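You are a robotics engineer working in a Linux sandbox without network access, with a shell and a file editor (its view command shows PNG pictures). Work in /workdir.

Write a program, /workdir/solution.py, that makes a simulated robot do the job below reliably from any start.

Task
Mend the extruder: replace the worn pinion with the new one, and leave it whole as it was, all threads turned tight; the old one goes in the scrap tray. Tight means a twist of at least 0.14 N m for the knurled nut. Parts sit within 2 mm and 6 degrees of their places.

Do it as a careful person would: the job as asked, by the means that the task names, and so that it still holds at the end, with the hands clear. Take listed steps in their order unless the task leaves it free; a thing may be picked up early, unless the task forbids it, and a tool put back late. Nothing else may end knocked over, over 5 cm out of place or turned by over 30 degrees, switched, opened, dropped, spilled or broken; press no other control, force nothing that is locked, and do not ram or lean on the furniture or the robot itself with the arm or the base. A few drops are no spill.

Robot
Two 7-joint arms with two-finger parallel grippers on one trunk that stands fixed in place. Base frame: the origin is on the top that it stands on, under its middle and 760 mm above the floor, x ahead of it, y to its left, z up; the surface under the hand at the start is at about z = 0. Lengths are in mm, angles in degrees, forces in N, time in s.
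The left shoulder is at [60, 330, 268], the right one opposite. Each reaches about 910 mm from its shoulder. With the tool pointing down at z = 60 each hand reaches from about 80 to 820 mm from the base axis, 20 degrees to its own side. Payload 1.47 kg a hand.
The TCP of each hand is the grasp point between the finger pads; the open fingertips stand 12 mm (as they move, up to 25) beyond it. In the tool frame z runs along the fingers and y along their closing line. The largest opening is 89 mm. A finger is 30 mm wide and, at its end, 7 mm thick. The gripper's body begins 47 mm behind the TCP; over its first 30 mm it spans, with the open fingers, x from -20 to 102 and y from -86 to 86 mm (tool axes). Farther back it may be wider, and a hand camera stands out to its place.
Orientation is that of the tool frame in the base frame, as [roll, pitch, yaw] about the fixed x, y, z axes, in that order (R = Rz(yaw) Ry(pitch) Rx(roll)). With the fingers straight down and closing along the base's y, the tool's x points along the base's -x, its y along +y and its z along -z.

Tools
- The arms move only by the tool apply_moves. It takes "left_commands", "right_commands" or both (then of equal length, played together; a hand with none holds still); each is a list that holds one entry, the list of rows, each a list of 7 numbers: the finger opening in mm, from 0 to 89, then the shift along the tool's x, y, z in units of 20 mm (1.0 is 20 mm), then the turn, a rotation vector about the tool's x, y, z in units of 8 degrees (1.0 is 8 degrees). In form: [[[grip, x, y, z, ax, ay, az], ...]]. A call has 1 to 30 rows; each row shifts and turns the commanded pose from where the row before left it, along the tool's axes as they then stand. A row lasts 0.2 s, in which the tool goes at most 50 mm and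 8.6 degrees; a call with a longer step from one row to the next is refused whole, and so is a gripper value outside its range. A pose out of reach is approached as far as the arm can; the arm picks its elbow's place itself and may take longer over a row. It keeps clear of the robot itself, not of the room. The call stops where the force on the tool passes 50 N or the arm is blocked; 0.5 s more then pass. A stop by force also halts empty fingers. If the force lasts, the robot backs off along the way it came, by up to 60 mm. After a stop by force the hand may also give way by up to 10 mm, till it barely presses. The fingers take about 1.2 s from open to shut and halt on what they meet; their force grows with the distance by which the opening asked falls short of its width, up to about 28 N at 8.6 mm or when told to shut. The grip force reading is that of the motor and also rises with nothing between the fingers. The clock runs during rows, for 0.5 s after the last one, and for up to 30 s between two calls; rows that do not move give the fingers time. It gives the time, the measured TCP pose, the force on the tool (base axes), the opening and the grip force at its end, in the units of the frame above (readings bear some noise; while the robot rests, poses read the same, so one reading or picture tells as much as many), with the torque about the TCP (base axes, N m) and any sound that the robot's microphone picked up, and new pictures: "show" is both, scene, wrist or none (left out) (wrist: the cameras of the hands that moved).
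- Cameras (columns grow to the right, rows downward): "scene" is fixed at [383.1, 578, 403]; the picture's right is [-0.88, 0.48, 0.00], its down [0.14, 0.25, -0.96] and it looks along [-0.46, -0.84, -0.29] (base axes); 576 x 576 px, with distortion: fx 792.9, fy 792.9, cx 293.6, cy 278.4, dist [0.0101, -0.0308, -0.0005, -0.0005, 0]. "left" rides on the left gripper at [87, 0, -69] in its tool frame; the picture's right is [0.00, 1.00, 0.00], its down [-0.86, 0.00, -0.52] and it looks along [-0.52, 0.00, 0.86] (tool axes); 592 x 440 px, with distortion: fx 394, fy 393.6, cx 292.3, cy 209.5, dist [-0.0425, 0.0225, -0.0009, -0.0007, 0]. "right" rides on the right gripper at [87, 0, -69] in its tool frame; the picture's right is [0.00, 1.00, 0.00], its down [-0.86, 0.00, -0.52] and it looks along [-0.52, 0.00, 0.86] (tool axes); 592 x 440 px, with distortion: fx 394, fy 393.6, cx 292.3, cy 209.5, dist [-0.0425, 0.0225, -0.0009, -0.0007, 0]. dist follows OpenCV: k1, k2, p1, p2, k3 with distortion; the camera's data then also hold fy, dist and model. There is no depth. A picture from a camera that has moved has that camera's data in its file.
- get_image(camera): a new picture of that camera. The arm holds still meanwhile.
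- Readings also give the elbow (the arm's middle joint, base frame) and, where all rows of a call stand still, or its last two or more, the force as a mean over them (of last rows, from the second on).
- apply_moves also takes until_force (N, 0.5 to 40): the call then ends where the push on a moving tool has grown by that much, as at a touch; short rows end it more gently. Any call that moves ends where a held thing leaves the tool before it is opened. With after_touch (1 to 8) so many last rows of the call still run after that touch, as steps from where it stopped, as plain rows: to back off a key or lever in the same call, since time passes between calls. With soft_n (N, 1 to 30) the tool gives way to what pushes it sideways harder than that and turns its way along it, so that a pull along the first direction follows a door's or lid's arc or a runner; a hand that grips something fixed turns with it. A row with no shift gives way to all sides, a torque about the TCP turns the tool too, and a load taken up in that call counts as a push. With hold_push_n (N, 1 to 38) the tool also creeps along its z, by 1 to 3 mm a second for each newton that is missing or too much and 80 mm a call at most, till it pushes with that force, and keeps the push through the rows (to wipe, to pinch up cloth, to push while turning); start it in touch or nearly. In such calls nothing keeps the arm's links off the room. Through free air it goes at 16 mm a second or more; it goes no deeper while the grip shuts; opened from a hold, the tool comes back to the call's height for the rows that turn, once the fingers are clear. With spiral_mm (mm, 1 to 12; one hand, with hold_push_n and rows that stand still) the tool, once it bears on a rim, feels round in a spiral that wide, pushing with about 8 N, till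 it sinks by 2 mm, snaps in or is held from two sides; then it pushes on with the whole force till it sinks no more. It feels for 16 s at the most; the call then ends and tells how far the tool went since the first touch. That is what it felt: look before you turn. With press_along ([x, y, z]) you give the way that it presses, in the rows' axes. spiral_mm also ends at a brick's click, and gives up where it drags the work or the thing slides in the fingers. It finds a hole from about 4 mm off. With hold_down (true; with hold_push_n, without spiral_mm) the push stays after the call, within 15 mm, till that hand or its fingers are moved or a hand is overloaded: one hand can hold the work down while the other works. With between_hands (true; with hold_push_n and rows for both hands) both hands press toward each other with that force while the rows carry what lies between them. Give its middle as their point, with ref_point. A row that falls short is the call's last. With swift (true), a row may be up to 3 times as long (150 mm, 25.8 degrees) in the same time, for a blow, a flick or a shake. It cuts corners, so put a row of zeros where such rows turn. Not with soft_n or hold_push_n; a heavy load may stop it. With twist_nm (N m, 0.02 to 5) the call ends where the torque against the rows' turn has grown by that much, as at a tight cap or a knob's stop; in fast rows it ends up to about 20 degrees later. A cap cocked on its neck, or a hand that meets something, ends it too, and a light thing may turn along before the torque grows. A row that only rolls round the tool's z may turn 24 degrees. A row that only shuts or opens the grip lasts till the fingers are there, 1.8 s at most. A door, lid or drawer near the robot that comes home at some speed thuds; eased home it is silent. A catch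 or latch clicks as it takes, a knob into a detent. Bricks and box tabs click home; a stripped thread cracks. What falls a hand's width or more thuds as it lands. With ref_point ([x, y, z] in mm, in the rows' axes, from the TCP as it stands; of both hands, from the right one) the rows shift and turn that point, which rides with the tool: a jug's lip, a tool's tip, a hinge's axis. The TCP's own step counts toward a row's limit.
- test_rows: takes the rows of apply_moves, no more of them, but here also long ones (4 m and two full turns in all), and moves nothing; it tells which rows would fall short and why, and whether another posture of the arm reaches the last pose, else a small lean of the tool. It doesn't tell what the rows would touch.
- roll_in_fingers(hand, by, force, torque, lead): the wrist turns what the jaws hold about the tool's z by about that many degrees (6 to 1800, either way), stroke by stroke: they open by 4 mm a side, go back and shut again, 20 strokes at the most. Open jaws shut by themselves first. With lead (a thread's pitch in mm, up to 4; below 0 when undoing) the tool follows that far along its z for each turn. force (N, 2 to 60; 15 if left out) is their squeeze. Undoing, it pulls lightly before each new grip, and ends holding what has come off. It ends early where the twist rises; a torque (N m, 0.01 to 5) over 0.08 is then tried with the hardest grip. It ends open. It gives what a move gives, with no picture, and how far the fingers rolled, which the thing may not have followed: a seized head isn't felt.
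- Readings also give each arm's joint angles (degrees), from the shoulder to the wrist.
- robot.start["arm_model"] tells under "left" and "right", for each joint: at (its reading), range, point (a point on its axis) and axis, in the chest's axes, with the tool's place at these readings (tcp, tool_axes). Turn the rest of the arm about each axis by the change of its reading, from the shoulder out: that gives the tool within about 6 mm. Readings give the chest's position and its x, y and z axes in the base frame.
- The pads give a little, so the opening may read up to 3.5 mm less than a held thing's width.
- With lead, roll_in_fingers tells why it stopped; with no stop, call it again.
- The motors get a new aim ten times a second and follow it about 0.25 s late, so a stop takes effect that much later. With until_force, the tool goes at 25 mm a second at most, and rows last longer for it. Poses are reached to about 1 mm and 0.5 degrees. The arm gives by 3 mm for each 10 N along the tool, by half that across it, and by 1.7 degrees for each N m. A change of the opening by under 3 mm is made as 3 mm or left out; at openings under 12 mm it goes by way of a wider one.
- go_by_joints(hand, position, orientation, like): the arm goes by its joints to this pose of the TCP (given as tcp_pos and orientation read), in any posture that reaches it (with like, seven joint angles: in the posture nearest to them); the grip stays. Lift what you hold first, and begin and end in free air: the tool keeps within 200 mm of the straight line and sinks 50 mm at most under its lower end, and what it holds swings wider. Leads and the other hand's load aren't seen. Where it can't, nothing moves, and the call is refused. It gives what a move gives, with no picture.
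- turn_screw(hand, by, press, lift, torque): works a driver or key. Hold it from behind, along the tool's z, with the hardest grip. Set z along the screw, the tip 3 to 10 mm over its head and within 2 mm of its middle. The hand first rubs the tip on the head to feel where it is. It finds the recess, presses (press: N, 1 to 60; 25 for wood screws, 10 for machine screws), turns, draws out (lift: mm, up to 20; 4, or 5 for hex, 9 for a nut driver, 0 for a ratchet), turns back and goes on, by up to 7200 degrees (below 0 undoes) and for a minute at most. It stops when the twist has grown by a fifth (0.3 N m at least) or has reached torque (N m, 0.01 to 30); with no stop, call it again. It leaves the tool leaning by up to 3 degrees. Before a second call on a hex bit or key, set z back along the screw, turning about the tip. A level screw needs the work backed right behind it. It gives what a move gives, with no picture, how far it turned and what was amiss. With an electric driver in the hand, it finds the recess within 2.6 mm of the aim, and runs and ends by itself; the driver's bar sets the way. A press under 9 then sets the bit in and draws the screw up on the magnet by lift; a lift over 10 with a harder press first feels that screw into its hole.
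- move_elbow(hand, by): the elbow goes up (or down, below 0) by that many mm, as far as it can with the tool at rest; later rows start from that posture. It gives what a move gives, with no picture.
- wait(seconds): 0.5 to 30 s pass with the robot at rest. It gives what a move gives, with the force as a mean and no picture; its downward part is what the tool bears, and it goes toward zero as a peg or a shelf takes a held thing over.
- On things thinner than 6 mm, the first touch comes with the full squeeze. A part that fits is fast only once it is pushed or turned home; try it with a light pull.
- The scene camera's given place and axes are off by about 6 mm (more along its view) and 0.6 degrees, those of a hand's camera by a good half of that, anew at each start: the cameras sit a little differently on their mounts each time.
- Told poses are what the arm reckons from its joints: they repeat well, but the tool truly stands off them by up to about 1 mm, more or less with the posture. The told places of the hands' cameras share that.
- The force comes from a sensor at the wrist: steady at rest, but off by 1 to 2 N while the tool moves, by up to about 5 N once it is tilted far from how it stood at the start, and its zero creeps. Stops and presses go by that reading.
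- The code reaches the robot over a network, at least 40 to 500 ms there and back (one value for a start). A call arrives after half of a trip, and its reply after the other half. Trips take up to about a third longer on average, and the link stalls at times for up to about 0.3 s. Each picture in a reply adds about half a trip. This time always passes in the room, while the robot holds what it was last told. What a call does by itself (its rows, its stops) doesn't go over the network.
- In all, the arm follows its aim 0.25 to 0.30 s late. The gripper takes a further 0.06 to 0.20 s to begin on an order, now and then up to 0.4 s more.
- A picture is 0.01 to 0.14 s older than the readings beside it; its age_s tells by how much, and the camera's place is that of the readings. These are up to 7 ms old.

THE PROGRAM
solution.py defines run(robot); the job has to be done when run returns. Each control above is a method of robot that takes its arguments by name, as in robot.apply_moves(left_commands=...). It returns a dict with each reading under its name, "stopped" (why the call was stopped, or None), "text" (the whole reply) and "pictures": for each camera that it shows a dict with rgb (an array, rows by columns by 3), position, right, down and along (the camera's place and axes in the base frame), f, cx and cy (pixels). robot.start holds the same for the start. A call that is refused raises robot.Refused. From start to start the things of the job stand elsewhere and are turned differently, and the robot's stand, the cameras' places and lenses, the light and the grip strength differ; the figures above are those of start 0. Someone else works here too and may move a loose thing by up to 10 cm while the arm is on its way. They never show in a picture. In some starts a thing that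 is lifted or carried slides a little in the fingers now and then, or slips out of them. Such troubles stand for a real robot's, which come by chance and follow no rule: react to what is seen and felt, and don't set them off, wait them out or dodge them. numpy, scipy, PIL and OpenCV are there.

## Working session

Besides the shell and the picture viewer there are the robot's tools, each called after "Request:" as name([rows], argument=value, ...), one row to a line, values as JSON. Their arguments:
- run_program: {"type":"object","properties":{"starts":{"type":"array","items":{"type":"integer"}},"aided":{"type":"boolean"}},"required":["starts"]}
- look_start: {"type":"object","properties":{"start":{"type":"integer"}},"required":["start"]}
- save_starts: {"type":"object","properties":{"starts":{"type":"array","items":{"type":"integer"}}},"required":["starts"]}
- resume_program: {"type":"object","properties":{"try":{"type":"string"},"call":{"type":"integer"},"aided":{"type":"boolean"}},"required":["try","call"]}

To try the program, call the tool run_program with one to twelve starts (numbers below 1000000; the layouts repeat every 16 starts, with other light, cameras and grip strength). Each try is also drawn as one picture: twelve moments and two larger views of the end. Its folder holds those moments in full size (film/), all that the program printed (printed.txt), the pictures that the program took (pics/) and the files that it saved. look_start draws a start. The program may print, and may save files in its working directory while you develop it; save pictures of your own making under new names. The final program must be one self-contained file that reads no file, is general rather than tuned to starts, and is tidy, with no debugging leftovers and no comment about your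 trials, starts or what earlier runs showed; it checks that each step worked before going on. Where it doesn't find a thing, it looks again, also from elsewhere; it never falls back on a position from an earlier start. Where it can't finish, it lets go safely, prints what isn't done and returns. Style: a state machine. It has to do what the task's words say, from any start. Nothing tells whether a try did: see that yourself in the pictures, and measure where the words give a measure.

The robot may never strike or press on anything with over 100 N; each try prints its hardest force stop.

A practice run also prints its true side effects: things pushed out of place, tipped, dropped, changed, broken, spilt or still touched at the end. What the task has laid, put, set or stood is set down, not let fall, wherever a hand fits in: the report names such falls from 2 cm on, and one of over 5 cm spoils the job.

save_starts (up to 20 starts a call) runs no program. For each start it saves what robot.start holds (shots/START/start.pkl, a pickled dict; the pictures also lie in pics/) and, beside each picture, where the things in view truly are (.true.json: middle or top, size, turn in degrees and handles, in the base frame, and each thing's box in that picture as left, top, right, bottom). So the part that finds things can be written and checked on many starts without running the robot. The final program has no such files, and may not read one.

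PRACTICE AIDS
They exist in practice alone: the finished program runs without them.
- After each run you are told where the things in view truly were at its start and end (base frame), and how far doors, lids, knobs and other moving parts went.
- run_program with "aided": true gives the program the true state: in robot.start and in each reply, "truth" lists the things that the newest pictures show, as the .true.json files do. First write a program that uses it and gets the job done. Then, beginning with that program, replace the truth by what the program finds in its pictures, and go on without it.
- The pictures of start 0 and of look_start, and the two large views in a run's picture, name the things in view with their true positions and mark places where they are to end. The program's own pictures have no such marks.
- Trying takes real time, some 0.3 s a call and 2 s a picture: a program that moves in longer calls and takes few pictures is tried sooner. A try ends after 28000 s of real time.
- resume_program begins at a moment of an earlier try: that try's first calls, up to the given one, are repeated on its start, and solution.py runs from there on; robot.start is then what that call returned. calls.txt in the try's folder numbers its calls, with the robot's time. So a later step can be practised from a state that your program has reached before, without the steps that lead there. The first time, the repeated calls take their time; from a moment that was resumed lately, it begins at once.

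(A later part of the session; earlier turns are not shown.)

```bash
cd /workdir; cat src/f_work.py
```

```text
# ---------------------------------------------------------------------------------------------
# Skills: going, looking, taking and putting
# ---------------------------------------------------------------------------------------------

TIP_FROM, TIP_TO = 45.0, -20.0
HOPELESS = 1500.0
OVERHANG = 28.0
SURVEY = [((250, 130, 380), -20, 12), ((290, -10, 350), 0, 10), ((230, -150, 370), -20, 15),
          ((120, -130, 370), -90, 22), ((130, 110, 330), -135, 25)]
CLOSE_VIEWS = [(-135, 0, 25, 150), (-90, 10, 10, 145), (-45, 15, 10, 160), (0, 0, 25, 140), (45, 0, 25, 150)]


def survey_poses():
    return [Pose.putting(CAMERA_PLACE, np.array(camera, float), yaw, tilt) for camera, yaw, tilt in SURVEY]


def grip_point(part, tilt):
    """Where the part's middle is to lie in the tool frame. A leaning finger takes it with its low corner."""
    if tilt == 0 and not part.lying:
        return np.array([0, 0, FINGER_REACH - part.grip_depth + part.height / 2])
    lean, rise = np.radians(abs(tilt)), min(part.rise, NUT_DIAMETER / 2) - 1.5
    run = min(rise / np.tan(2 * lean + 1e-6), FINGER_HALF_WIDTH * np.cos(lean))
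    return np.array([np.copysign(1, tilt) * (run * np.cos(lean) + rise * np.sin(lean) - FINGER_HALF_WIDTH), 0,
                     FINGER_REACH + run * np.sin(lean) - rise * np.cos(lean)])


class Worker:
    """The hand, the bench and the parts, with the skills that the job is made of."""

    def __init__(self, robot):
        self.hand = Hand(robot)
        self.nuts = [Part("nut", NUT_DIAMETER, NUT_DIAMETER, NUT_HEIGHT, grip_depth=12, play=5) for _ in range(2)]
        self.cover = Part("cover", COVER_LENGTH, COVER_WIDTH, COVER_HEIGHT, grip_depth=6.5, play=6)
        self.worn, self.new = (Part(name, PINION_DIAMETER, PINION_DIAMETER, PINION_HEIGHT, grip_depth=9, play=6)
                               for name in ("worn pinion", "new pinion"))
        self.new.fitted, self.new.lost = False, True
        self.bench = Bench([*self.nuts, self.cover, self.new, self.worn])

    def on_extruder(self, along, z):
        middle, yaw = self.bench.extruder
        return at_height(middle + along * heading(yaw), z)

    def seat(self, part):
        """Where a part rests when it is slid onto its pins."""
        if part in self.nuts:
            return self.on_extruder(STUD_SPACING * (self.nuts.index(part) - 0.5), NUT_REST)
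        return self.on_extruder(0, COVER_SEAT) if part is self.cover else self.on_extruder(SHAFT_OFFSET, PINION_SEAT)

    def is_seated(self, part):
        seat = self.seat(part)
        askew = part is self.cover and (part.rise > 7 or abs(wrap(part.yaw - self.bench.extruder[1], 180)) > 8)
        return gap(part.place, seat) < 4.5 and part.place[2] < seat[2] + 4 and not askew

    # Going

    def route(self, goal, then=(), opening=None):
        """The lowest way to a pose that is clear of the bench and in reach, or None."""
        hand, start = self.hand, self.hand.pose
        heights, points = self.bench.heights(but=hand.load), hand_points(hand.width, hand.load)
        for level in range(40, 230, 10):
            ends = [Pose(at_height(end.place, max(level, end.place[2])), end.yaw, end.tilt) for end in (start, goal)]
            if not any(self.bench.intrusion(heights, pose, points, 10) for pose in ends[0].steps_to(ends[1], 15, 10)):
                break
        middle = Pose(np.array([190.0, 0.0, max(level, 160)]), (start.yaw + goal.yaw) / 2, 10.0)
        risen = [Pose(at_height(end.place, max(140, end.place[2])), end.yaw, end.tilt) for end in ends]
        inward = Pose(risen[0].toward(middle, 0.3).place, start.yaw, start.tilt)
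        for way in ([*ends, goal], [risen[0], middle, risen[1], goal], [inward, middle, risen[1], goal]):
            if hand.reaches([*way, *then], opening):
                return way
        return None

    def travel(self, goal):
        way = self.route(goal)
        if way is None:
            raise Trouble("there is no clear way for the arm")
        self.hand.move(*way)

    def choose(self, options, opening, standoff, but=None, then=lambda pose: []):
        """Of (cost, pose) options, the best that is clear and in reach, and the way to its standoff.

        `then` gives, for a pose, further poses that the hand is to take from there.
        """
        bench, points, yaw = self.bench, hand_points(opening, None), self.hand.pose.yaw
        heights = bench.heights(but=but)
        overhangs = cv2.dilate(heights, (ring_kernel(0, OVERHANG / bench.STEP) > 0).astype(np.uint8))

        def trouble(pose):
            return (bench.intrusion(heights, pose, points, 1) + 100 * bench.bumps_near(pose)
                    + 0.08 * bench.intrusion(overhangs, pose, points, above=45))

        plans = [(cost + abs(pose.yaw - yaw) / 60, [pose, *then(pose)]) for cost, pose in options]
        plans = [(cost + sum(map(trouble, poses)), poses) for cost, poses in plans
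                 if all(abs(pose.yaw - pose.bearing) < 163 for pose in poses)]
        for cost, poses in sorted(plans, key=lambda plan: plan[0]):
            way = cost < HOPELESS and self.route(poses[0].backed(standoff), poses, opening)
            if way:
                return poses[0], way
        raise Trouble("there is no clear pose for the hand")

    # Looking

    def look(self, target, distance=165.0, tilt=20.0, unlike=()):
        """A view of a point, if possible from another side than the views given."""
        sight_line = CAMERA_PLACE + distance * np.array([-np.sin(np.radians(20)), 0, np.cos(np.radians(20))])
        sides = [angle_of(-view.told_axes[:, 1]) for view in unlike]
        options = [(abs(lean - tilt) + sum(max(0, 110 - abs(wrap(yaw - side))) for side in sides),
                    Pose.putting(sight_line, target, yaw, lean))
                   for yaw, lean in product(range(0, 360, 30), (0, 10, 20, 30, 40))]
        with suppress(OutOfReach):
            self.hand.move(*self.choose(options, self.hand.width, 0.0)[1])
        return self.hand.view()

    def survey(self):
        """Views of the whole bench."""
        views = []
        for pose in survey_poses():
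            way = self.route(pose)
            if way:
                self.hand.move(*way, step=45)
                views.append(self.hand.view())
        return views

    def spots(self, part, views, floors, least=0.1):
        """The places on floors of these heights where the views show a spot of a round part's colour."""
        feature = bluish if part in self.nuts else brassiness if part is self.new else dullness
        rise = part.rise + 3
        return [spot - rise * UP for spot in find_spots(views, feature, np.add(floors, rise), part.width / 2, least)]

    def sight(self, part, view, within=14.0):
        """Correct a part's place from a view if it shows near where it is thought to be."""
        top, yaw = part.top, part.yaw
        if part is self.cover and part.lying:
            sightings = []
        elif part is self.cover:
            found, yaw = fit_cover(view, top, yaw) or find_cover(view, top[2]) or (None, yaw)
            sightings = [found]
        elif part.lying or part is self.worn or part is self.new and part.fitted:
            sightings = self.spots(part, [view], [part.place[2]])
        elif part is self.new:
            sightings = [find_upright_pinion(view, top, top[2], within)]
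        else:
            sightings = find_nuts(view, top[2])
        sightings = [found for found in sightings if found is not None and gap(found, top) < within]
        if sightings:
            part.place, part.yaw = at_height(min(sightings, key=lambda found: gap(found, top)), part.place[2]), yaw
        return bool(sightings)

    def confirm(self, part, within):
        """Whether a part shows where it is thought to be: from here, or else from one of two other sides."""
        views = [self.hand.view()]
        while not self.sight(part, views[-1], within):
            if len(views) == 3:
                return False
            views.append(self.look(part.top, distance=150, unlike=views))
        return True

    def inspect(self, part, guess):
        """Look at a guessed place from several sides; if the part is there, learn just how it stands or lies."""
        views, sightings = [], []
        part.stand(guess)
        while len(views) < 3 and len(sightings) < 2:
            views.append(self.look(part.top, tilt=5, unlike=views))
            if part is not self.worn and self.sight(part, views[-1], within=22):
                sightings.append((views[-1], views[-1].project(part.top)))
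        if len(sightings) == 2:
            floor = triangulate(sightings)[2] - part.height
            top = part.height + (floor if floor > 3 else 0.0)
            part.place = np.mean([view.locate(pixel, top) for view, pixel in sightings], axis=0) - part.height * UP
            if part is not self.cover or floor < 3 or self.is_seated(part):
                return True
        if part is self.cover:
            found = find_tumbled_cover(views, part.top)
            if found:
                part.tumble(*found)
            return bool(found)
        part.lying, part.rise = True, part.width / 2
        spots = [spot for spot in self.spots(part, views, [guess[2]], least=0.3) if gap(spot, guess) < 15]
        if spots:
            part.place = spots[0]
            part.yaw = (way_of_bore if part in self.nuts else way_to_teeth)(views, part.middle)
        return bool(spots)

    def guesses(self, part, views, floors, last):
        """The places where the views hint at a part, likeliest first. Floors above the bench are the extruder's."""
        if part is self.cover:
            places = [found[0] - part.height * UP for floor, view in product(floors, views)
                      if (found := find_cover(view, floor + part.height))]
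        else:
            places = self.spots(part, views, floors)
        places = [place for place in places if place[2] < 1 or gap(place, self.bench.extruder[0]) < 55]
        places.sort(key=lambda place: self.bench.at(self.bench.clutter, place) > place[2] + 50)
        if part is self.cover:
            return places[:1] + [point - part.height * UP for point in find_white_things(views, last)]
        return places

    def find(self, part, views=None, floors=(0.0,), taken=()):
        """Search for a part: in the views given or near where it was, then all over the bench.

        `taken` are places of other things. What stood on the bench from the outset is looked at last, if at all.
        """
        last, part.lost = part.place, True
        taken = [*taken, *(other.place for other in (*self.nuts, self.worn, self.new)
                           if not other.lost and other.place is not None)]

        def is_free(place, among_clutter):
            if part is self.cover:
                return True
            cluttered = place[2] < 1 and self.bench.at(self.bench.clutter, place) > 0
            return (among_clutter or not cluttered) and all(np.linalg.norm(place - other) > 10 for other in taken)

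        searches = [(lambda: views or [self.look(at_height(last, 0.0), distance=300)], last is None),
                    (self.survey, last is None), (self.survey, part is not self.worn)]
        for search, among_clutter in searches:
            guesses = self.guesses(part, search(), floors, last)
            for guess in [guess for guess in guesses if is_free(guess, among_clutter)][:2]:
                if self.inspect(part, guess) and is_free(part.place, among_clutter):
                    part.lost = False
                    return
        part.place = last
        raise Trouble(f"the {part.name} is not to be found")

    def find_tray(self, views=None):
        """Find the scrap tray: in the views given or near where it was, then all over the bench."""
        for search in (lambda: views or [self.look(self.bench.tray[0], distance=280)], self.survey, self.survey):
            pictures = search()
            for group in (pictures, *([view] for view in pictures)):
                if found := find_tray(group):
                    self.bench.tray = found
                    return
        raise Trouble("the scrap tray is not to be found")

    # Taking and putting

    def grasps(self, part):
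        """The (cost, pose) options for taking a loose part. The cover may be taken anywhere along its length."""
        if part is self.cover:
            along = heading(part.yaw) + part.slope * UP
            return [(3 * tilt + (20 + abs(run) if run else 0),
                     Pose.putting(grip_point(part, tilt), part.middle + run * along, part.yaw + turn, tilt))
                    for run, turn, tilt in product(range(-36, 37, 12), (0, 180), (0, 15, 30))]
        if part.lying:
            turns = (0, 180) if part in self.nuts else (0, 90, 180, 270)
            ways = [(30 + tilt + turn % 180 / 9, part.yaw + turn, tilt) for turn in turns for tilt in (0, 15, 30)]
            if part is not self.worn:
                ways += [(0, part.yaw + turn, TIP_FROM) for turn in (turns if part in self.nuts else (0,))]
        else:
            ways = [(cost, yaw, tilt) for yaw in ALL_YAWS for cost, tilt in ((0, 0), (40, 30), (45, 15), (60, -15))]
        return [(cost, Pose.putting(grip_point(part, tilt), part.middle, yaw, tilt)) for cost, yaw, tilt in ways]

    def pulls_back(self, lift, rest_force):
        """Raise the hand a little; returns whether what it holds is still fast."""
        hand = self.hand
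        hand.play(hand.rows_through([hand.pose.shifted(lift * UP)], 2, 5) + hand.still(3))
        return hand.read("contact_force")[2] < rest_force - 1.6

    def sticks(self, rest_force):
        return self.pulls_back(3, rest_force - 1) and self.pulls_back(3, rest_force - 1)

    def close_on(self, part, pose, opening):
        """From just behind a grasp pose, feel in and grip; without the part, let go and back out.

        The loose cover is gripped however deep the fingers get, and tried with a light pull.
        """
        hand, anyhow = self.hand, part is self.cover and not part.fitted
        hand.open(opening)
        rest_force = hand.read("contact_force")[2]
        short = hand.feel(pose, force=4.0, step=2.5) and np.linalg.norm(hand.pose.place - pose.place) > 1.5
        if short and anyhow:
            hand.move(hand.pose.backed(1.0))
        if (anyhow or not short) and hand.grip(part):
            part.hold, part.hold_yaw = hand.to_tool(part.middle) * (1, 0, 1), part.yaw - hand.pose.yaw
            if not (anyhow and self.sticks(rest_force)):
                return True
        self.bench.bumps.append(pose)
        hand.open(opening)
        hand.retreat(40)
        return False

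    def pick(self, part):
        """Take a loose part, looking at it up to the last moment; a tumbled cover is taken as it was last seen."""
        hand, confirmed = self.hand, False
        for _ in range(6):
            hand.open(part.opening)
            grasp, way = self.choose(self.grasps(part), part.opening, 60, but=part)
            hand.move(*way)
            planned, tool_point = part.place, (part.middle - grasp.place) @ grasp.axes
            blind = confirmed or part is self.cover and part.lying
            for standoff in (26, 18):
                if not (self.sight(part, hand.view()) or blind) or gap(part.place, planned) > 6:
                    self.find(part)
                    confirmed = gap(part.place, planned) < 2
                    break
                yaw = grasp.yaw + (wrap(part.yaw - grasp.yaw, 180) if part is self.cover else 0)
                grasp = Pose.putting(tool_point, part.middle, yaw, grasp.tilt)
                hand.move(grasp.backed(standoff + max(0, part.rise - 12)))
            else:
                if self.close_on(part, grasp, part.opening):
                    self.check_hold(part)
                    hand.move(hand.pose.shifted(12 * UP), step=10)
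                    return grasp
                confirmed = False
                if blind:
                    self.find(part)
        raise Trouble(f"the {part.name} could not be picked up")

    def check_hold(self, part):
        """Measure where an upright part sits in the fingers; returns how far it is seen to have slid."""
        hand = self.hand
        part.place, part.yaw = hand.from_tool(part.hold) - part.rise * UP, hand.pose.yaw + part.hold_yaw
        if part.lying or part is self.worn or not self.sight(part, hand.view()):
            return 0.0
        before, part.hold = part.hold, hand.to_tool(part.middle)
        return float(np.linalg.norm(part.hold - before))

    def lower(self, part, pose, way, opening):
        """Carry a part along a way, lower it till it touches and let go. A cover on edge is nudged flat."""
        hand, doubt = self.hand, 16 if part is self.cover and part.lying else 0
        hand.move(*way, pose.backed(9 + doubt))
        if not hand.feel(pose.shifted(-(8 + doubt) * UP)):
            raise Trouble(f"the {part.name} finds nothing to stand on")
        part.place, part.yaw = at_height(hand.from_tool(part.hold), 0.0), hand.pose.yaw + part.hold_yaw
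        on_edge = part is self.cover and hand.width < part.width / 2
        hand.open(opening)
        if on_edge:
            lowest = hand.pose.place[2] + (hand_points(opening, None) @ hand.axes[2]).min()
            hand.move(hand.pose.shifted((part.width - 6 - lowest) * UP), step=8)
            hand.feel(hand.pose.shifted((opening / 2 + 10) * hand.axes[:, 1]), force=5, step=4)
        hand.retreat(60)

    def set_down_options(self, part, tilt):
        """The (cost, pose) options for setting down the part in the hand."""
        rise = np.hypot(part.width, part.height) / 2 + 2 if tilt == TIP_TO else part.rise
        return [(cost, Pose.putting(part.hold, spot + rise * UP, yaw, tilt))
                for cost, spot, yaw in self.bench.free_spots(part)]

    def put_down(self, part, tilt, then=lambda pose: []):
        """Set the part in the hand down on a free spot."""
        self.lower(part, *self.choose(self.set_down_options(part, tilt), part.opening, 35, part, then), part.opening)

    def park(self, part):
        """Set a part aside upright and see that it stands."""
        self.put_down(part, round(self.hand.pose.tilt / 5) * 5)
        if not self.sight(part, self.hand.view()):
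            self.find(part)

    def rearrange(self, part, grasp):
        """Put the part in the hand where it is easier to take; tip a lying one up, or lay it where that can be done.

        A cover held on edge is placed by where its middle will be once it has been nudged flat.
        """
        def tipping_grasp(pose):
            middle = pose.place + pose.axes @ part.hold
            tipping = Pose.putting(grip_point(part, TIP_FROM), middle, pose.yaw + part.hold_yaw, TIP_FROM)
            return [pose.backed(50), tipping.backed(60), tipping]

        if part is self.cover:
            part.breadth = part.width
            if self.hand.width < part.width / 2:
                part.hold[1] = (part.width + part.height) / 2
        if part is self.cover or not part.lying:
            return self.park(part)
        if grasp.tilt == TIP_FROM:
            self.put_down(part, TIP_TO)
        else:
            self.put_down(part, grasp.tilt, tipping_grasp)
        if not self.inspect(part, part.place):
            self.find(part)

    def set_out(self, part):
        """Move a loose part until it stands upright on the bench where the upright hand can take it by its middle."""
        for _ in range(7):
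            if part.place[2] < 15 and not part.lying:
                grasp, _ = self.choose(self.grasps(part), part.opening, 60, part)
                if not grasp.tilt and gap(grasp.place, part.place) < 1:
                    return
            self.rearrange(part, self.pick(part))
        raise Trouble(f"the {part.name} could not be stood upright")

    def fetch(self, part):
        """End up holding a loose part upright, by its middle, in the upright hand."""
        for _ in range(7):
            grasp = self.pick(part)
            if not part.lying and not grasp.tilt and np.linalg.norm(part.hold - grip_point(part, 0)) < 4:
                return
            self.rearrange(part, grasp)
        raise Trouble(f"the {part.name} could not be taken upright")

    def slide_on(self, part, seat, pin_top, yaw):
        """Lower the part in the hand over its pins down to its seat; returns whether it got there."""
        hand = self.hand

        def over(z):
            return Pose.putting(part.hold, at_height(seat, z + part.rise), yaw)

        self.travel(over(max(pin_top, STUD_TOP) + 14))
        if self.check_hold(part) > 2.0:
            return False
        hand.move(over(pin_top + 3))
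        goal = over(seat[2])
        hand.feel(goal.shifted(-2.5 * UP), step=1.2)
        if hand.pose.place[2] > goal.place[2] + 1.5:
            hand.play(hand.still(3), hold_push_n=6, spiral_mm=4)
        if abs(hand.pose.place[2] - goal.place[2]) < 1.5:
            part.place = at_height(hand.from_tool(part.hold), seat[2])
            return True
        hand.move(hand.pose.shifted((STUD_TOP + 10 - seat[2]) * UP), step=8)
        return False
```

```bash
cd /workdir; cat src/g_job.py
```

```text
# ---------------------------------------------------------------------------------------------
# The job
# ---------------------------------------------------------------------------------------------

UNDO_YAW, SCREW_YAW = -110.0, 70.0
NUT_NEARLY_DOWN = NUT_SEAT + 2.2 * THREAD_PITCH
MOST_STROKES = 24
MOST_SETBACKS = 12
EXTRUDER_FLOORS = (0.0, 25.0, PINION_SEAT, COVER_SEAT, NUT_SEAT, STUD_TOP)


class State(Enum):
    GET_READY = "bring the arms into position"
    SURVEY = "find the extruder, the tray and the new pinion"
    SET_OUT = "set out the new pinion"
    UNDO_NUT = "take off the nuts"
    LIFT_COVER = "take off the cover"
    SCRAP_WORN = "put the worn pinion in the scrap tray"
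    FIT_PINION = "fit the new pinion"
    FIT_COVER = "fit the cover"
    FIT_NUT = "fit and tighten the nuts"
    CHECK = "check the work"
    RECOVER = "free the hand"
    RETRIEVE = "retrieve a part that is not in its place"
    GIVE_UP = "leave off safely"
    DONE = "nothing"


class Repair(Worker):
    """The state machine. Each state's method does one step and returns the next state."""

    def __init__(self, robot):
        super().__init__(robot)
        self.ready = self.surveyed = self.scrapped = self.worn_missed = False
        self.tight = []

    def run(self):
        state, setbacks = self.next_step(), 0
        while state is not State.DONE:
            try:
                state = getattr(self, "on_" + state.name.lower())()
            except (Trouble, self.hand.robot.Refused) as trouble:
                print(f"Setback while trying to {state.value}: {trouble}")
                if isinstance(trouble, Blocked):
                    self.bench.bumps.append(self.hand.pose)
                setbacks += 1
                state = State.RECOVER if setbacks <= MOST_SETBACKS else State.GIVE_UP

    def open_steps(self):
        """The steps still to do, in their order. A worn pinion that a search has missed waits for the others."""
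        opened = not self.worn.fitted
        put_off = [self.worn] if opened and self.worn_missed and len(self.tight) < 2 else []
        done = {State.GET_READY: self.ready,
                State.SURVEY: self.surveyed,
                State.RETRIEVE: not any(part.lost for part in self.bench.parts if part not in put_off),
                State.SET_OUT: self.bench.kept_free,
                State.UNDO_NUT: opened or not any(nut.fitted for nut in self.nuts),
                State.LIFT_COVER: opened or not self.cover.fitted,
                State.SCRAP_WORN: self.scrapped or put_off,
                State.FIT_PINION: self.new.fitted,
                State.FIT_COVER: opened and self.cover.fitted,
                State.FIT_NUT: len(self.tight) == 2,
                State.CHECK: False}
        return [state for state in done if not done[state]]

    def next_step(self):
        return self.open_steps()[0]

    @property
    def lengthwise(self):
        """The hand's yaw whose fingers close across the extruder."""
        return wrap(self.bench.extruder[1] + 90, 180) - 90

    def expect(self, part, within):
        """Make sure that a part shows where it is thought to be."""
        if not self.confirm(part, within):
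            part.lost = True
            self.scrapped &= not self.worn.lost
            raise Trouble(f"the {part.name} is not where it should be")

    def expect_cover_seated(self):
        """See the cover on the extruder and take the extruder's place from it."""
        self.cover.stand(self.seat(self.cover))
        self.cover.yaw = self.bench.extruder[1]
        self.expect(self.cover, within=3)
        self.bench.extruder = (self.cover.place, self.cover.yaw)

    def is_in_tray(self, part):
        middle, yaw = self.bench.tray
        return beyond_rectangle(part.place - middle, yaw, TRAY_LENGTH, TRAY_WIDTH) < -6

    # Getting ready

    def on_get_ready(self):
        self.hand.swing("right", Pose(np.array([100.0, -720.0, 330.0]), -84.0), (-84, -5, 0, 125, 0, 50, 0))
        self.hand.swing("left", survey_poses()[0], (61, -64, 0, 153, 0, 82, 42))
        self.ready = True
        return self.next_step()

    def on_survey(self):
        hand = self.hand
        hand.open(89)
        views = self.survey()
        pairs = [pair for view in views if (pair := find_nut_pair(view))]
        if not pairs:
            raise Trouble("the extruder's nuts are not to be seen")
        close = self.circle_round(np.median(pairs, axis=0).mean(0))
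        tops = calibrate(views + close, hand.mount)
        if tops is None:
            raise Trouble("the views of the extruder do not agree")
        middle, yaw = tops.mean(0), angle_of(tops[1] - tops[0])
        holes = [hole for view in close if (hole := find_hole(view, at_height(middle, NUT_SEAT))) is not None]
        if not holes:
            raise Trouble("the cover's shaft hole is not to be seen")
        if (np.median(holes, axis=0) - middle) @ heading(yaw) < 0:
            tops, yaw = tops[::-1], yaw + 180
        for nut, top in zip(self.nuts, tops):
            nut.place = at_height(top, NUT_SEAT)
        self.bench.extruder = (middle, yaw)
        self.find_tray(views)
        self.bench.learn(views + close)
        self.find(self.new, views + close)
        self.bench.set_apart(self.new)
        self.surveyed = True
        return self.next_step()

    def circle_round(self, middle):
        """Close views of the extruder from several sides."""
        views = []
        for yaw, tilt, back, z in CLOSE_VIEWS:
            pose = Pose(at_height(middle - back * heading(yaw), z), yaw, tilt)
            if self.hand.reaches([pose]):
                with suppress(OutOfReach):
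                    self.hand.move(pose)
                views.append(self.hand.view())
        return views

    def on_set_out(self):
        """Have the new pinion ready, and a place for the cover, before anything is taken apart."""
        cover = self.cover
        self.set_out(self.new)
        cover.hold = grip_point(cover, 0)
        self.bench.kept_free[cover] = self.choose(self.set_down_options(cover, 0), cover.opening, 35)[0]
        return self.next_step()

    # Turning nuts

    def reach_nut(self, nut, yaw):
        """Grip a nut on its stud; returns the force and the twist that the empty hand reads."""
        hand = self.hand
        hand.open(nut.opening)
        self.travel(Pose.putting(grip_point(nut, 0), nut.middle, yaw).backed(40))
        rest = hand.read("contact_force")[2], hand.read("torque")[2]
        self.expect(nut, within=6)
        pose = Pose.putting(grip_point(nut, 0), nut.middle, yaw)
        if not hand.is_at(pose.backed(40), 10):
            self.travel(pose.backed(40))
        hand.move(pose.backed(16), step=20)
        if not self.close_on(nut, pose, nut.opening):
            raise Trouble("the fingers do not get round the nut")
        return rest

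    def regrip(self, nut, yaw):
        """Let go of a nut, turn back to a yaw and grip it again; returns the force without it."""
        hand, pose = self.hand, Pose.putting(grip_point(nut, 0), nut.middle, yaw)
        hand.load, hand.opening = None, nut.opening
        hand.play(hand.still() + hand.spin(pose.yaw - hand.pose.yaw) + hand.still())
        if not hand.is_at(pose, 1.3):
            hand.move(pose)
        rest_force = hand.read("contact_force")[2]
        if not hand.grip(nut):
            raise Trouble("the nut is no longer between the fingers")
        return rest_force

    def turn_nut(self, nut, rows, **options):
        """Run rows that turn a nut, keeping track of its height; returns why they were stopped, or None."""
        before = self.hand.pose.yaw
        stopped = self.hand.play(rows, **options)
        rise = THREAD_PITCH * (self.hand.pose.yaw - before) / 360
        nut.place = at_height(nut.place, np.clip(nut.place[2] + rise, NUT_SEAT, NUT_REST))
        return stopped

    def unscrew(self, nut):
        """Turn a nut off its stud, half a turn at a time, and set it aside."""
        hand = self.hand
        rest_force, _ = self.reach_nut(nut, UNDO_YAW)
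        for _ in range(MOST_STROKES):
            self.turn_nut(nut, hand.spin(180))
            if nut.place[2] > NUT_REST - THREAD_PITCH / 2:
                low = hand.pose
                if not self.pulls_back(2, rest_force) and not self.pulls_back(3, rest_force):
                    break
                hand.move(low)
            rest_force = self.regrip(nut, UNDO_YAW)
        else:
            raise Trouble("the nut does not come off")
        nut.fitted = False
        hand.move(hand.pose.shifted(10 * UP), step=10)
        self.check_hold(nut)
        self.park(nut)

    def screw_down(self, nut, rest_twist):
        """Turn the nut in the hand on, half a turn at a time, till it resists; returns the twist that it took.

        A nut that resists while it still stands high is not forced.
        """
        hand, press = self.hand, [[0, 0, 0, THREAD_PITCH / 20, 0, 0, 0]]
        for _ in range(MOST_STROKES):
            step = 12.0 if nut.place[2] < NUT_NEARLY_DOWN else 22.5
            if self.turn_nut(nut, press + hand.spin(-180, step), twist_nm=TWIST_FELT):
                twist = self.twist_up(nut, rest_twist, TWIST_AIM if nut.place[2] < NUT_NEARLY_DOWN else TWIST_FELT)
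                if twist >= TWIST_FELT:
                    return twist
            self.regrip(nut, SCREW_YAW)
        raise Trouble("the nut does not come down on the cover")

    def twist_up(self, nut, rest_twist, aim):
        """From a fresh grip, turn a nut on in small steps up to a twist; returns the greatest twist that it took."""
        hand, twists = self.hand, [0.0]
        self.regrip(nut, SCREW_YAW - 30)
        while len(twists) < 25 and twists[-1] < aim:
            self.turn_nut(nut, hand.spin(-float(np.clip(50 * (aim - twists[-1]), 3, 8)), step=4) + hand.still(2))
            twists.append(hand.read("torque")[2] - rest_twist)
            runs_free = len(twists) > 6 and max(twists) < TWIST_FELT
            pads_slip = max(twists[:-4], default=0) > max(TWIST_NEEDED + 0.03, *twists[-4:])
            if runs_free or pads_slip:
                break
        return max(twists)

    # Taking apart

    def on_undo_nut(self):
        self.unscrew(next(nut for nut in self.nuts if nut.fitted))
        return self.next_step()

    def lift_off(self, part, opening, pin_top):
        """Take a part straight up off its pins; returns where it sat."""
        hand = self.hand
        pose = Pose.putting(grip_point(part, 0), part.middle, self.lengthwise)
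        self.travel(Pose(at_height(pose.place, 125), pose.yaw))
        rest_force = hand.read("contact_force")[2]
        hand.move(pose.backed(14), step=15)
        if not self.close_on(part, pose, opening):
            part.lost = True
            raise Trouble(f"the fingers do not get round the {part.name}")
        self.check_hold(part)
        seat = part.place
        if self.sticks(rest_force):
            hand.feel(pose)
            raise Trouble(f"the {part.name} sticks")
        part.fitted = False
        hand.move(pose.shifted((pin_top + 5 - seat[2]) * UP), step=5)
        return seat

    def on_lift_cover(self):
        cover = self.cover
        self.hand.open(cover.opening)
        self.travel(Pose(self.on_extruder(0, 140), self.lengthwise))
        self.expect_cover_seated()
        self.bench.extruder = (self.lift_off(cover, cover.opening, STUD_TOP), cover.yaw)
        self.park(cover)
        return self.next_step()

    def over_tray(self, part):
        """Carry a part over the scrap tray, seeing that the tray is there; returns the pose to set it down."""
        for _ in range(3):
            middle, yaw = self.bench.tray
            floor = at_height(middle, TRAY_FLOOR + part.rise)
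            options = [(tilt + abs(along) / 3 + abs(across) / 2,
                        Pose.putting(part.hold, floor + along * heading(yaw) + across * heading(yaw + 90), turn, tilt))
                       for along, across, turn, tilt in product((0, -16, 16), (0, -8, 8), range(0, 360, 45), (0, 20))]
            pose, way = self.choose(options, NARROW_OPENING, 55, but=part)
            self.hand.move(*way)
            view = self.hand.view()
            yellow, seen = view.sample(tray_yellow(view), level_grid(at_height(middle, TRAY_FLOOR), 30, 2, yaw))
            if (yellow * seen).sum() > 0.7 * seen.sum():
                return pose
            self.find_tray()
        raise Trouble("the scrap tray does not stay in sight")

    def on_scrap_worn(self):
        worn = self.worn
        if worn.fitted:
            self.hand.open(NARROW_OPENING)
            worn.stand(self.seat(worn))
            self.lift_off(worn, NARROW_OPENING, SHAFT_TOP)
        elif self.hand.load is not worn:
            self.pick(worn)
        self.lower(worn, self.over_tray(worn), [], NARROW_OPENING + 4)
        worn.place = at_height(worn.place, TRAY_FLOOR)
        self.expect(worn, within=25)
        self.scrapped = self.is_in_tray(worn)
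        return self.next_step()

    # Putting together

    def fit(self, part, pin_top, yaw, opening):
        """Fetch a part and seat it; if it does not go on, set it down and take it afresh."""
        for _ in range(4):
            self.fetch(part)
            if self.slide_on(part, self.seat(part), pin_top, yaw()):
                part.fitted = True
                self.hand.open(opening)
                self.hand.retreat(50)
                return
            self.park(part)
        raise Trouble(f"the {part.name} does not go on")

    def on_fit_pinion(self):
        self.fit(self.new, SHAFT_TOP, lambda: self.lengthwise, NARROW_OPENING)
        yaw = self.bench.extruder[1]
        self.bench.extruder = (self.new.place - SHAFT_OFFSET * heading(yaw), yaw)
        self.expect(self.new, within=6)
        return self.next_step()

    def on_fit_cover(self):
        cover = self.cover
        self.fit(cover, STUD_TOP, lambda: self.bench.extruder[1] - round(cover.hold_yaw / 180) * 180, cover.opening)
        self.expect_cover_seated()
        return self.next_step()

    def on_fit_nut(self):
        hand, nut = self.hand, next(nut for nut in self.nuts if nut not in self.tight)
        if not nut.fitted:
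            self.fit(nut, STUD_TOP, lambda: SCREW_YAW, nut.opening)
        _, rest_twist = self.reach_nut(nut, SCREW_YAW)
        twist = self.screw_down(nut, rest_twist)
        if nut.place[2] > NUT_NEARLY_DOWN:
            hand.open(nut.opening)
            hand.retreat(40)
            self.unscrew(nut)
            raise Trouble("the nut jammed on its thread and is off again")
        nut.place = at_height(nut.place, NUT_SEAT)
        if twist < TWIST_NEEDED + 0.02:
            raise Trouble(f"the nut took only {twist:.2f} N m")
        print(f"A nut is tight at {twist:.2f} N m.")
        self.tight.append(nut)
        hand.open(nut.opening)
        hand.retreat(45)
        self.expect_cover_seated()
        return self.next_step()

    def on_check(self):
        """Look the work over and take the hand clear of it."""
        for nut in self.nuts:
            self.expect(nut, within=3)
        self.find_tray()
        self.expect(self.worn, within=25)
        self.scrapped = self.is_in_tray(self.worn)
        if not self.scrapped:
            raise Trouble("the worn pinion is not in the tray")
        self.travel(survey_poses()[1])
        self.hand.open(89)
        print("The extruder is mended, and the worn pinion is in the scrap tray.")
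        return State.DONE

    # Trouble

    def on_recover(self):
        """Get the hand empty and clear; only the worn pinion may stay in it."""
        hand, part = self.hand, self.hand.load
        carried = part is not None and not part.fitted
        if carried and hand.holds(part):
            hand.move(hand.pose.shifted(30 * UP), step=15)
            if part is not self.worn:
                self.park(part)
            return self.next_step()
        if carried:
            part.place, part.lost = hand.from_tool(part.hold), True
        hand.release()
        hand.retreat(40)
        return self.next_step()

    def on_retrieve(self):
        """Find a part that has strayed: on its seat, elsewhere on the extruder, or on the bench."""
        part = next(part for part in self.bench.parts if part.lost)
        last, seat, views = part.place, self.seat(part), []
        self.worn_missed |= part is self.worn
        if part.fitted:
            seat[2] = last[2]
        near = gap(last, self.bench.extruder[0]) < 70 and last[2] > 25
        part.yaw = self.bench.extruder[1]
        if not (near and gap(last, seat) < 15 and self.inspect(part, seat)):
            while len(views) < 3:
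                views.append(self.look(at_height(last, 40 * near), distance=250, tilt=5, unlike=views))
            part.place = last
            self.find(part, views, EXTRUDER_FLOORS if near else (0.0,), [self.on_extruder(IDLER_OFFSET, PINION_SEAT)])
        part.lost, part.fitted = False, self.is_seated(part)
        self.worn_missed &= self.worn.lost
        if part.fitted:
            part.stand(at_height(part.place, seat[2]))
        elif part is self.worn:
            self.find_tray()
            self.scrapped = self.is_in_tray(part)
        else:
            self.tight = [nut for nut in self.tight if nut is not part]
            self.set_out(part)
        return self.next_step()

    def on_give_up(self):
        """Set down what the hand holds, take the hand clear and tell what is left to do."""
        hand, part, failures = self.hand, self.hand.load, (Trouble, self.hand.robot.Refused)
        with suppress(*failures):
            if hand.holds(hand.load) and not part.fitted:
                self.put_down(part, round(hand.pose.tilt / 5) * 5)
        with suppress(*failures):
            if hand.holds(hand.load) and not part.fitted:
                hand.feel(hand.pose.shifted(-hand.pose.place[2] * UP), step=4)
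        with suppress(*failures):
            hand.release()
            hand.retreat(80)
        self.worn_missed = False
        print("Not done: " + "; ".join(state.value for state in self.open_steps()) + ".")
        return State.DONE


def run(robot):
    Repair(robot).run()
```

```bash
cd /workdir; cat dev/debug.py; cat dev/h_drop.tpl; cat dev/drop.sh; cat dev/drops.py; cat dev/lg.sh; cat dev/picn.py; cat dev/rv.py; cat dev/mont.py; ls dev
```

```text
# ======== development wrapper ========
import pickle, base64, zlib, traceback, time
np.set_printoptions(precision=1, suppress=True, linewidth=200)
class Spy:
    def __init__(s, robot):
        s._r = robot; s.start = robot.start; s.Refused = robot.Refused; s.n = 0; s.truth = {}; s.tests = 0; s.t = 0
    def __getattr__(s, name):
        f = getattr(s._r, name)
        def call(**kw):
            s.n += 1
            rep = f(**kw)
            if name == 'test_rows': s.tests += 1; return rep
            for t in rep.get('truth', []): s.truth.setdefault(t['name'], {}); 
            if name == 'get_image':
                if 'truth' in rep: LOG('    pic', s.n, ' '.join(f"{t['name'].replace('extruder ', '')[:6]}{[int(v) for v in t['centre']]}{t['yaw']:.0f}/{t['tilt']}".replace(' ', '') for t in rep['truth'] if any(k in t['name'] for k in ('knurled', 'pinion', 'extruder', 'tray'))))
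                else: LOG('    pic', s.n)
                return rep
            s.t = rep['t']
            opts = {k: v for k, v in kw.items() if not k.endswith('commands')} if name == 'apply_moves' else name
            ex = {k: v for k, v in rep.items() if k not in ('text', 'truth', 'pictures', 't', 'stopped') and not k.startswith(('left', 'right', 'chest', 'stop'))}
            LOG('   ', s.n, rep['t'], f"T{s.tests}" if s.tests else '', len(kw.get('left_commands', [[]])[0]), rep['left_tcp_pos'], rep['left_orientation'], 'F', rep['left_contact_force'], 'Tz', rep['left_torque'][2], 'w', rep['left_grip_width'], 'J7', rep['left_joint angles'][6], opts or '', ex or '', (rep['stopped'] or '')[:170])
            s.tests = 0
            return rep
        return call
_log = open('log.txt', 'w')
def LOG(*a): print(*a, file=_log, flush=True)
def fmt(v):
    if isinstance(v, Part): return f"<{v.name} {v.place} {v.yaw:.1f}{' lying' if v.lying else ''} hold {v.hold}>"
    if isinstance(v, Pose): return f"P({v.place} {v.yaw:.0f} {v.tilt:.0f})"
    if isinstance(v, (tuple, list)): return '[' + ' '.join(fmt(x) for x in v[:3]) + ']' if len(v) < 8 else f'[{len(v)}]'
    if isinstance(v, (View,)) or callable(v): return ''
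    if isinstance(v, float): return f'{v:.2f}'
    return str(v)
def trace(cls, name):
    f = getattr(cls, name)
    def g(self, *a, **k):
        if name.startswith('on_'):
            n = self.hand.robot.n; LOG('==', name, 'call', n, 't', self.hand.robot.t)
            r, rd = self.hand.robot, self.hand.reading; self.hand.robot = self.hand.reading = None; grid = self.bench.grid; self.bench.grid = None
            open(f'state_{n}.b64', 'w').write(base64.b64encode(zlib.compress(pickle.dumps(dump(self)))).decode())
            self.hand.robot, self.hand.reading, self.bench.grid = r, rd, grid
        try: out = f(self, *a, **k)
        except Exception as e: LOG('!!', name, repr(e)); raise
        LOG(' ', name, *[fmt(x) for x in a], '->', fmt(out))
        return out
    setattr(cls, name, g)
def dump(job):
    P = job.bench.parts
    d = {k: v for k, v in vars(job).items() if k not in ('hand', 'bench', 'nuts', 'cover', 'worn', 'new', 'tight')}
    return dict(job=d, tight=[P.index(p) for p in job.tight], parts=[dict(vars(p)) for p in P], bench={k: v for k, v in vars(job.bench).items() if k not in ('parts', 'grid', 'kept_free', 'bumps')}, kept={P.index(k): vars(v) for k, v in job.bench.kept_free.items()},
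                mount=job.hand.mount, opening=job.hand.opening, load=None if job.hand.load is None else P.index(job.hand.load))
def restore(job, b):
    d = pickle.loads(zlib.decompress(base64.b64decode(b))); P = job.bench.parts
    vars(job).update(d['job']); job.tight = [P[i] for i in d['tight']]
    for p, v in zip(P, d['parts']):
        vars(p).update(v)
        if 'rise' not in v and p.lying: p.rise = p.width / 2
    vars(job.bench).update(d['bench']); job.bench.kept_free = {P[k]: Pose(**v) for k, v in d.get('kept', {}).items()}; job.hand.mount[:] = d['mount']; job.hand.opening = d['opening']; job.hand.load = None if d['load'] is None else P[d['load']]
for _n in [n for n in dir(Repair) if n.startswith('on_') and n != 'on_extruder'] + ['sight', 'inspect', 'find', 'find_tray', 'pick', 'check_hold', 'choose', 'slide_on', 'twist_up', 'pulls_back', 'confirm', 'close_on', 'close_on_tumbled', 'lower', 'guesses']:
    if hasattr(Repair, _n): trace(Repair, _n)
def run(robot):
    job = Repair(Spy(robot))
    if STATE:
        restore(job, STATE); job.ready = False
        def _first(self): self.ready = True; return getattr(State, FIRST) if FIRST else self.next_step()
        Repair.on_get_ready = _first
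    if HOOK: exec(HOOK, globals())
    try: job.run()
    except Exception:
        print(traceback.format_exc()[-900:]); LOG(traceback.format_exc())
    LOG('mount', job.hand.mount, 'end', job.hand.robot.t)
import random
print = lambda *a, **k: _log.write(" ".join(map(str, a)) + "\n") and _log.flush()
MOST_SETBACKS = 8 + sum(__DROPS__.values())
DROPS = __DROPS__
_rng = random.Random(None)
def _drop(self, part):
    hand = self.hand
    key = part.name
    if DROPS.get(key, 0) <= 0: return
    if not hasattr(self, '_seeded'):
        self._seeded = True; _rng.seed(int(abs(hand.mount.sum()) * 1e6) + __SEED__)
    for _ in range(30):
        far = _rng.random() < 0.4
        off = np.array([_rng.uniform(-10, 70), _rng.uniform(-90, 90), 0]) if far else np.array([_rng.uniform(-20, 40), _rng.uniform(-45, 45), 0])
        goal = Pose(at_height(self.bench.extruder[0] + off, _rng.uniform(122, 132)), _rng.uniform(-170, 60))
        start = Pose(goal.place + 30 * heading(_rng.uniform(0, 360)), goal.yaw + _rng.uniform(-25, 25))
        way = self.route(start, [goal])
        if way: break
    else: return
    DROPS[key] -= 1
    hand.move(*way)
    rows = hand.rows_through([goal], 8, 7.5)
    rows = [rows[0]] + [[hand.width + 9, *r[1:]] for r in rows[1:]]
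    hand.load = None; hand.play(rows + hand.still(2, hand.width + 9)); hand.play(hand.still(1, 0)); hand.load = part
    LOG('## DROP', key, 'at', hand.pose.place, 't', hand.robot.t)
    raise Slipped(f"the {key} slipped out of the fingers (hook)")
_slide, _tray = Repair.slide_on, Repair.over_tray
def slide_on(self, part, *a):
    _drop(self, part); return _slide(self, part, *a)
def over_tray(self, part):
    _drop(self, part); return _tray(self, part)
Repair.slide_on, Repair.over_tray = slide_on, over_tray
#!/bin/bash
# usage: drop.sh "{'cover':5}" seed [mk args]
sed "s/__DROPS__/$1/g; s/__SEED__/$2/" /workdir/dev/h_drop.tpl > /tmp/hook.py; shift 2; python3 /workdir/dev/mk.py --hook /tmp/hook.py "$@"
"""summary of drops: drops.py RUNPREFIX"""
import sys,glob,re
for d in sorted(glob.glob(f'/workdir/runs/{sys.argv[1]}*')):
    print(d.split('/')[-1]); key=None; n=0
    for l in open(d+'/log.txt'):
        w=l.split()
        if not w: continue
        if w[0].isdigit(): n=int(w[0]); t=w[1]
        if w[0]=='##':
            key={'cover':'cover','nut':'knurle','new':'pinion','worn':'wornp'}[w[2]]; print(f'\n  call {n} t {t} DROP {w[2]}',end=' '); last=None
        elif key and w[0]=='pic':
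            tr=' '.join(x for x in w[2:] if x.startswith(key))
            if tr and last is None: print(tr,end=' '); last=tr
        elif key and w[0]=='!!' and 'hook' not in l and w[1].startswith('on_'): print(f'\n      !!{n}',' '.join(w[1:])[:110],end=' ')
        elif key and w[0] in('inspect',): print('I'+('+' if w[-1]=='True' else '-')+('L' if 'lying' in l else ''),end=' ')
        elif key and w[0] in('close_on','close_on_tumbled'): print(('T' if 'tumbled' in w[0] else 'C')+('+' if w[-1]=='True' else '-'),end=' ')
        elif key and w[0]=='slide_on': print('S'+('+' if w[-1]=='True' else '-'),end=' '); key=None if w[-1]=='True' else key
        elif key and w[0]=='on_scrap_worn': key=None
    print()
#!/bin/bash
# usage: lg.sh run from_call [to_call] : compact log
f=$(ls -d runs/$1* | head -1)/log.txt
awk -v a=$2 -v b=${3:-99999} '{ if ($1 ~ /^[0-9]+$/) n=$1; else if ($1=="pic") n=$2; if (n>=a && n<=b) print }' $f | sed -E 's/ +/ /g; s/\[-?1(79|80)\.[0-9], /[/; s/, /,/g; s/ body[^ ]*//; s/ Tz / T/' | cut -c1-${W:-200}
"""picture files of the logged calls: picn.py RUN call..."""
import sys,re,glob
def pics(run):
    d=sorted(glob.glob(f'/workdir/runs/{run}*'))[0]
    ns=[int(l.split()[1]) for l in open(d+'/log.txt') if l.split()[:1]==['pic']]
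    fs=sorted(glob.glob(d+'/pics/*_left.png'),key=lambda f:int(f.split('/')[-1].split('_')[0]))
    return dict(zip(ns,fs[len(fs)-len(ns):]))
if __name__=='__main__':
    P=pics(sys.argv[1]); print(*[P[int(n)] for n in sys.argv[2:]])
"""views of a run"""
import sys, glob, json, pickle, zlib, base64, numpy as np
from PIL import Image
sys.path.insert(0,'/workdir/dev')
import sol
np.set_printoptions(precision=1, suppress=True, linewidth=160)
def rundir(r): return sorted(glob.glob(f'/workdir/runs/{r}*'))[0]
def state(r,k=-1):
    fs=sorted(glob.glob(rundir(r)+'/state_*.b64'),key=lambda f:int(f.split('_')[-1][:-4]))
    return pickle.loads(zlib.decompress(base64.b64decode(open(fs[k]).read())))
def files(r): return sorted(glob.glob(rundir(r)+'/pics/*_left.png'))[1:]
def view(f,opening,mount):
    p=json.load(open(f[:-4]+'.json')); p['rgb']=np.array(Image.open(f).convert('RGB')); return sol.View(p,opening,mount)
def views(r,a,b,opening=89):
    m=state(r)['mount']; return [view(f,opening,m) for f in files(r)[a:b]]
import cv2
def mapimg(H,vmax=160,marks=(),k=2,label=''):
    im=cv2.applyColorMap(np.clip(H/vmax*255,0,255).astype(np.uint8),cv2.COLORMAP_TURBO); im[H<=0]=255
    im=cv2.resize(im[::-1],None,fx=k,fy=k,interpolation=cv2.INTER_NEAREST)
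    P=lambda p:(int((p[0]+45)*k/2),int((290-p[1])*k/2))
    for x in range(0,400,100): cv2.putText(im,str(x),P((x,-285)),0,0.35,(0,0,0))
    for y in range(-200,300,100): cv2.putText(im,str(y),P((-45,y)),0,0.35,(0,0,0))
    for i,m in enumerate(marks): cv2.circle(im,P(m),3,(255,0,255),-1); cv2.putText(im,str(i),P(m+np.array([4,0,0])),0,0.35,(0,0,0))
    cv2.putText(im,label,(30,12),0,0.4,(255,255,255))
    return im
import sys
from PIL import Image, ImageDraw
def mont(files, out, cols=2, crop=None, scale=1):
    ims=[]
    for f in files:
        im=Image.open(f).convert('RGB')
        if crop: im=im.crop(crop)
        if scale!=1: im=im.resize((int(im.width*scale),int(im.height*scale)),Image.LANCZOS)
        ImageDraw.Draw(im).text((3,3),'/'.join(f.split('/')[-3::2]),fill=(255,255,0))
        ims.append(im)
    w=max(i.width for i in ims); h=max(i.height for i in ims)
    m=Image.new('RGB',(w*cols,h*((len(ims)+cols-1)//cols)))
    for k,i in enumerate(ims): m.paste(i,((k%cols)*w,(k//cols)*h))
    m.save(out)
if __name__=='__main__':
    import argparse
    a=argparse.ArgumentParser(); a.add_argument('files',nargs='+'); a.add_argument('-o',default='/tmp/m.png'); a.add_argument('-c',type=int,default=2); a.add_argument('--crop'); a.add_argument('-s',type=float,default=1)
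    a=a.parse_args(); mont(a.files,a.o,a.c,tuple(map(int,a.crop.split(','))) if a.crop else None,a.s)
build.sh
camu.py
debug.py
drop.sh
drops.py
ds.py
e1.py
e10.py
e11.py
e2.py
e3.py
e4.py
e5.py
e6.py
e7.py
e8.py
e9.py
ed.py
h_drop.tpl
lg.sh
lib0.py
mk.py
mont.py
mounts.pkl
picn.py
rv.py
sol.py
t_cal.py
t_cov.py
t_hold.py
t_map.py
t_nut.py
t_park.py
t_worn.py
```

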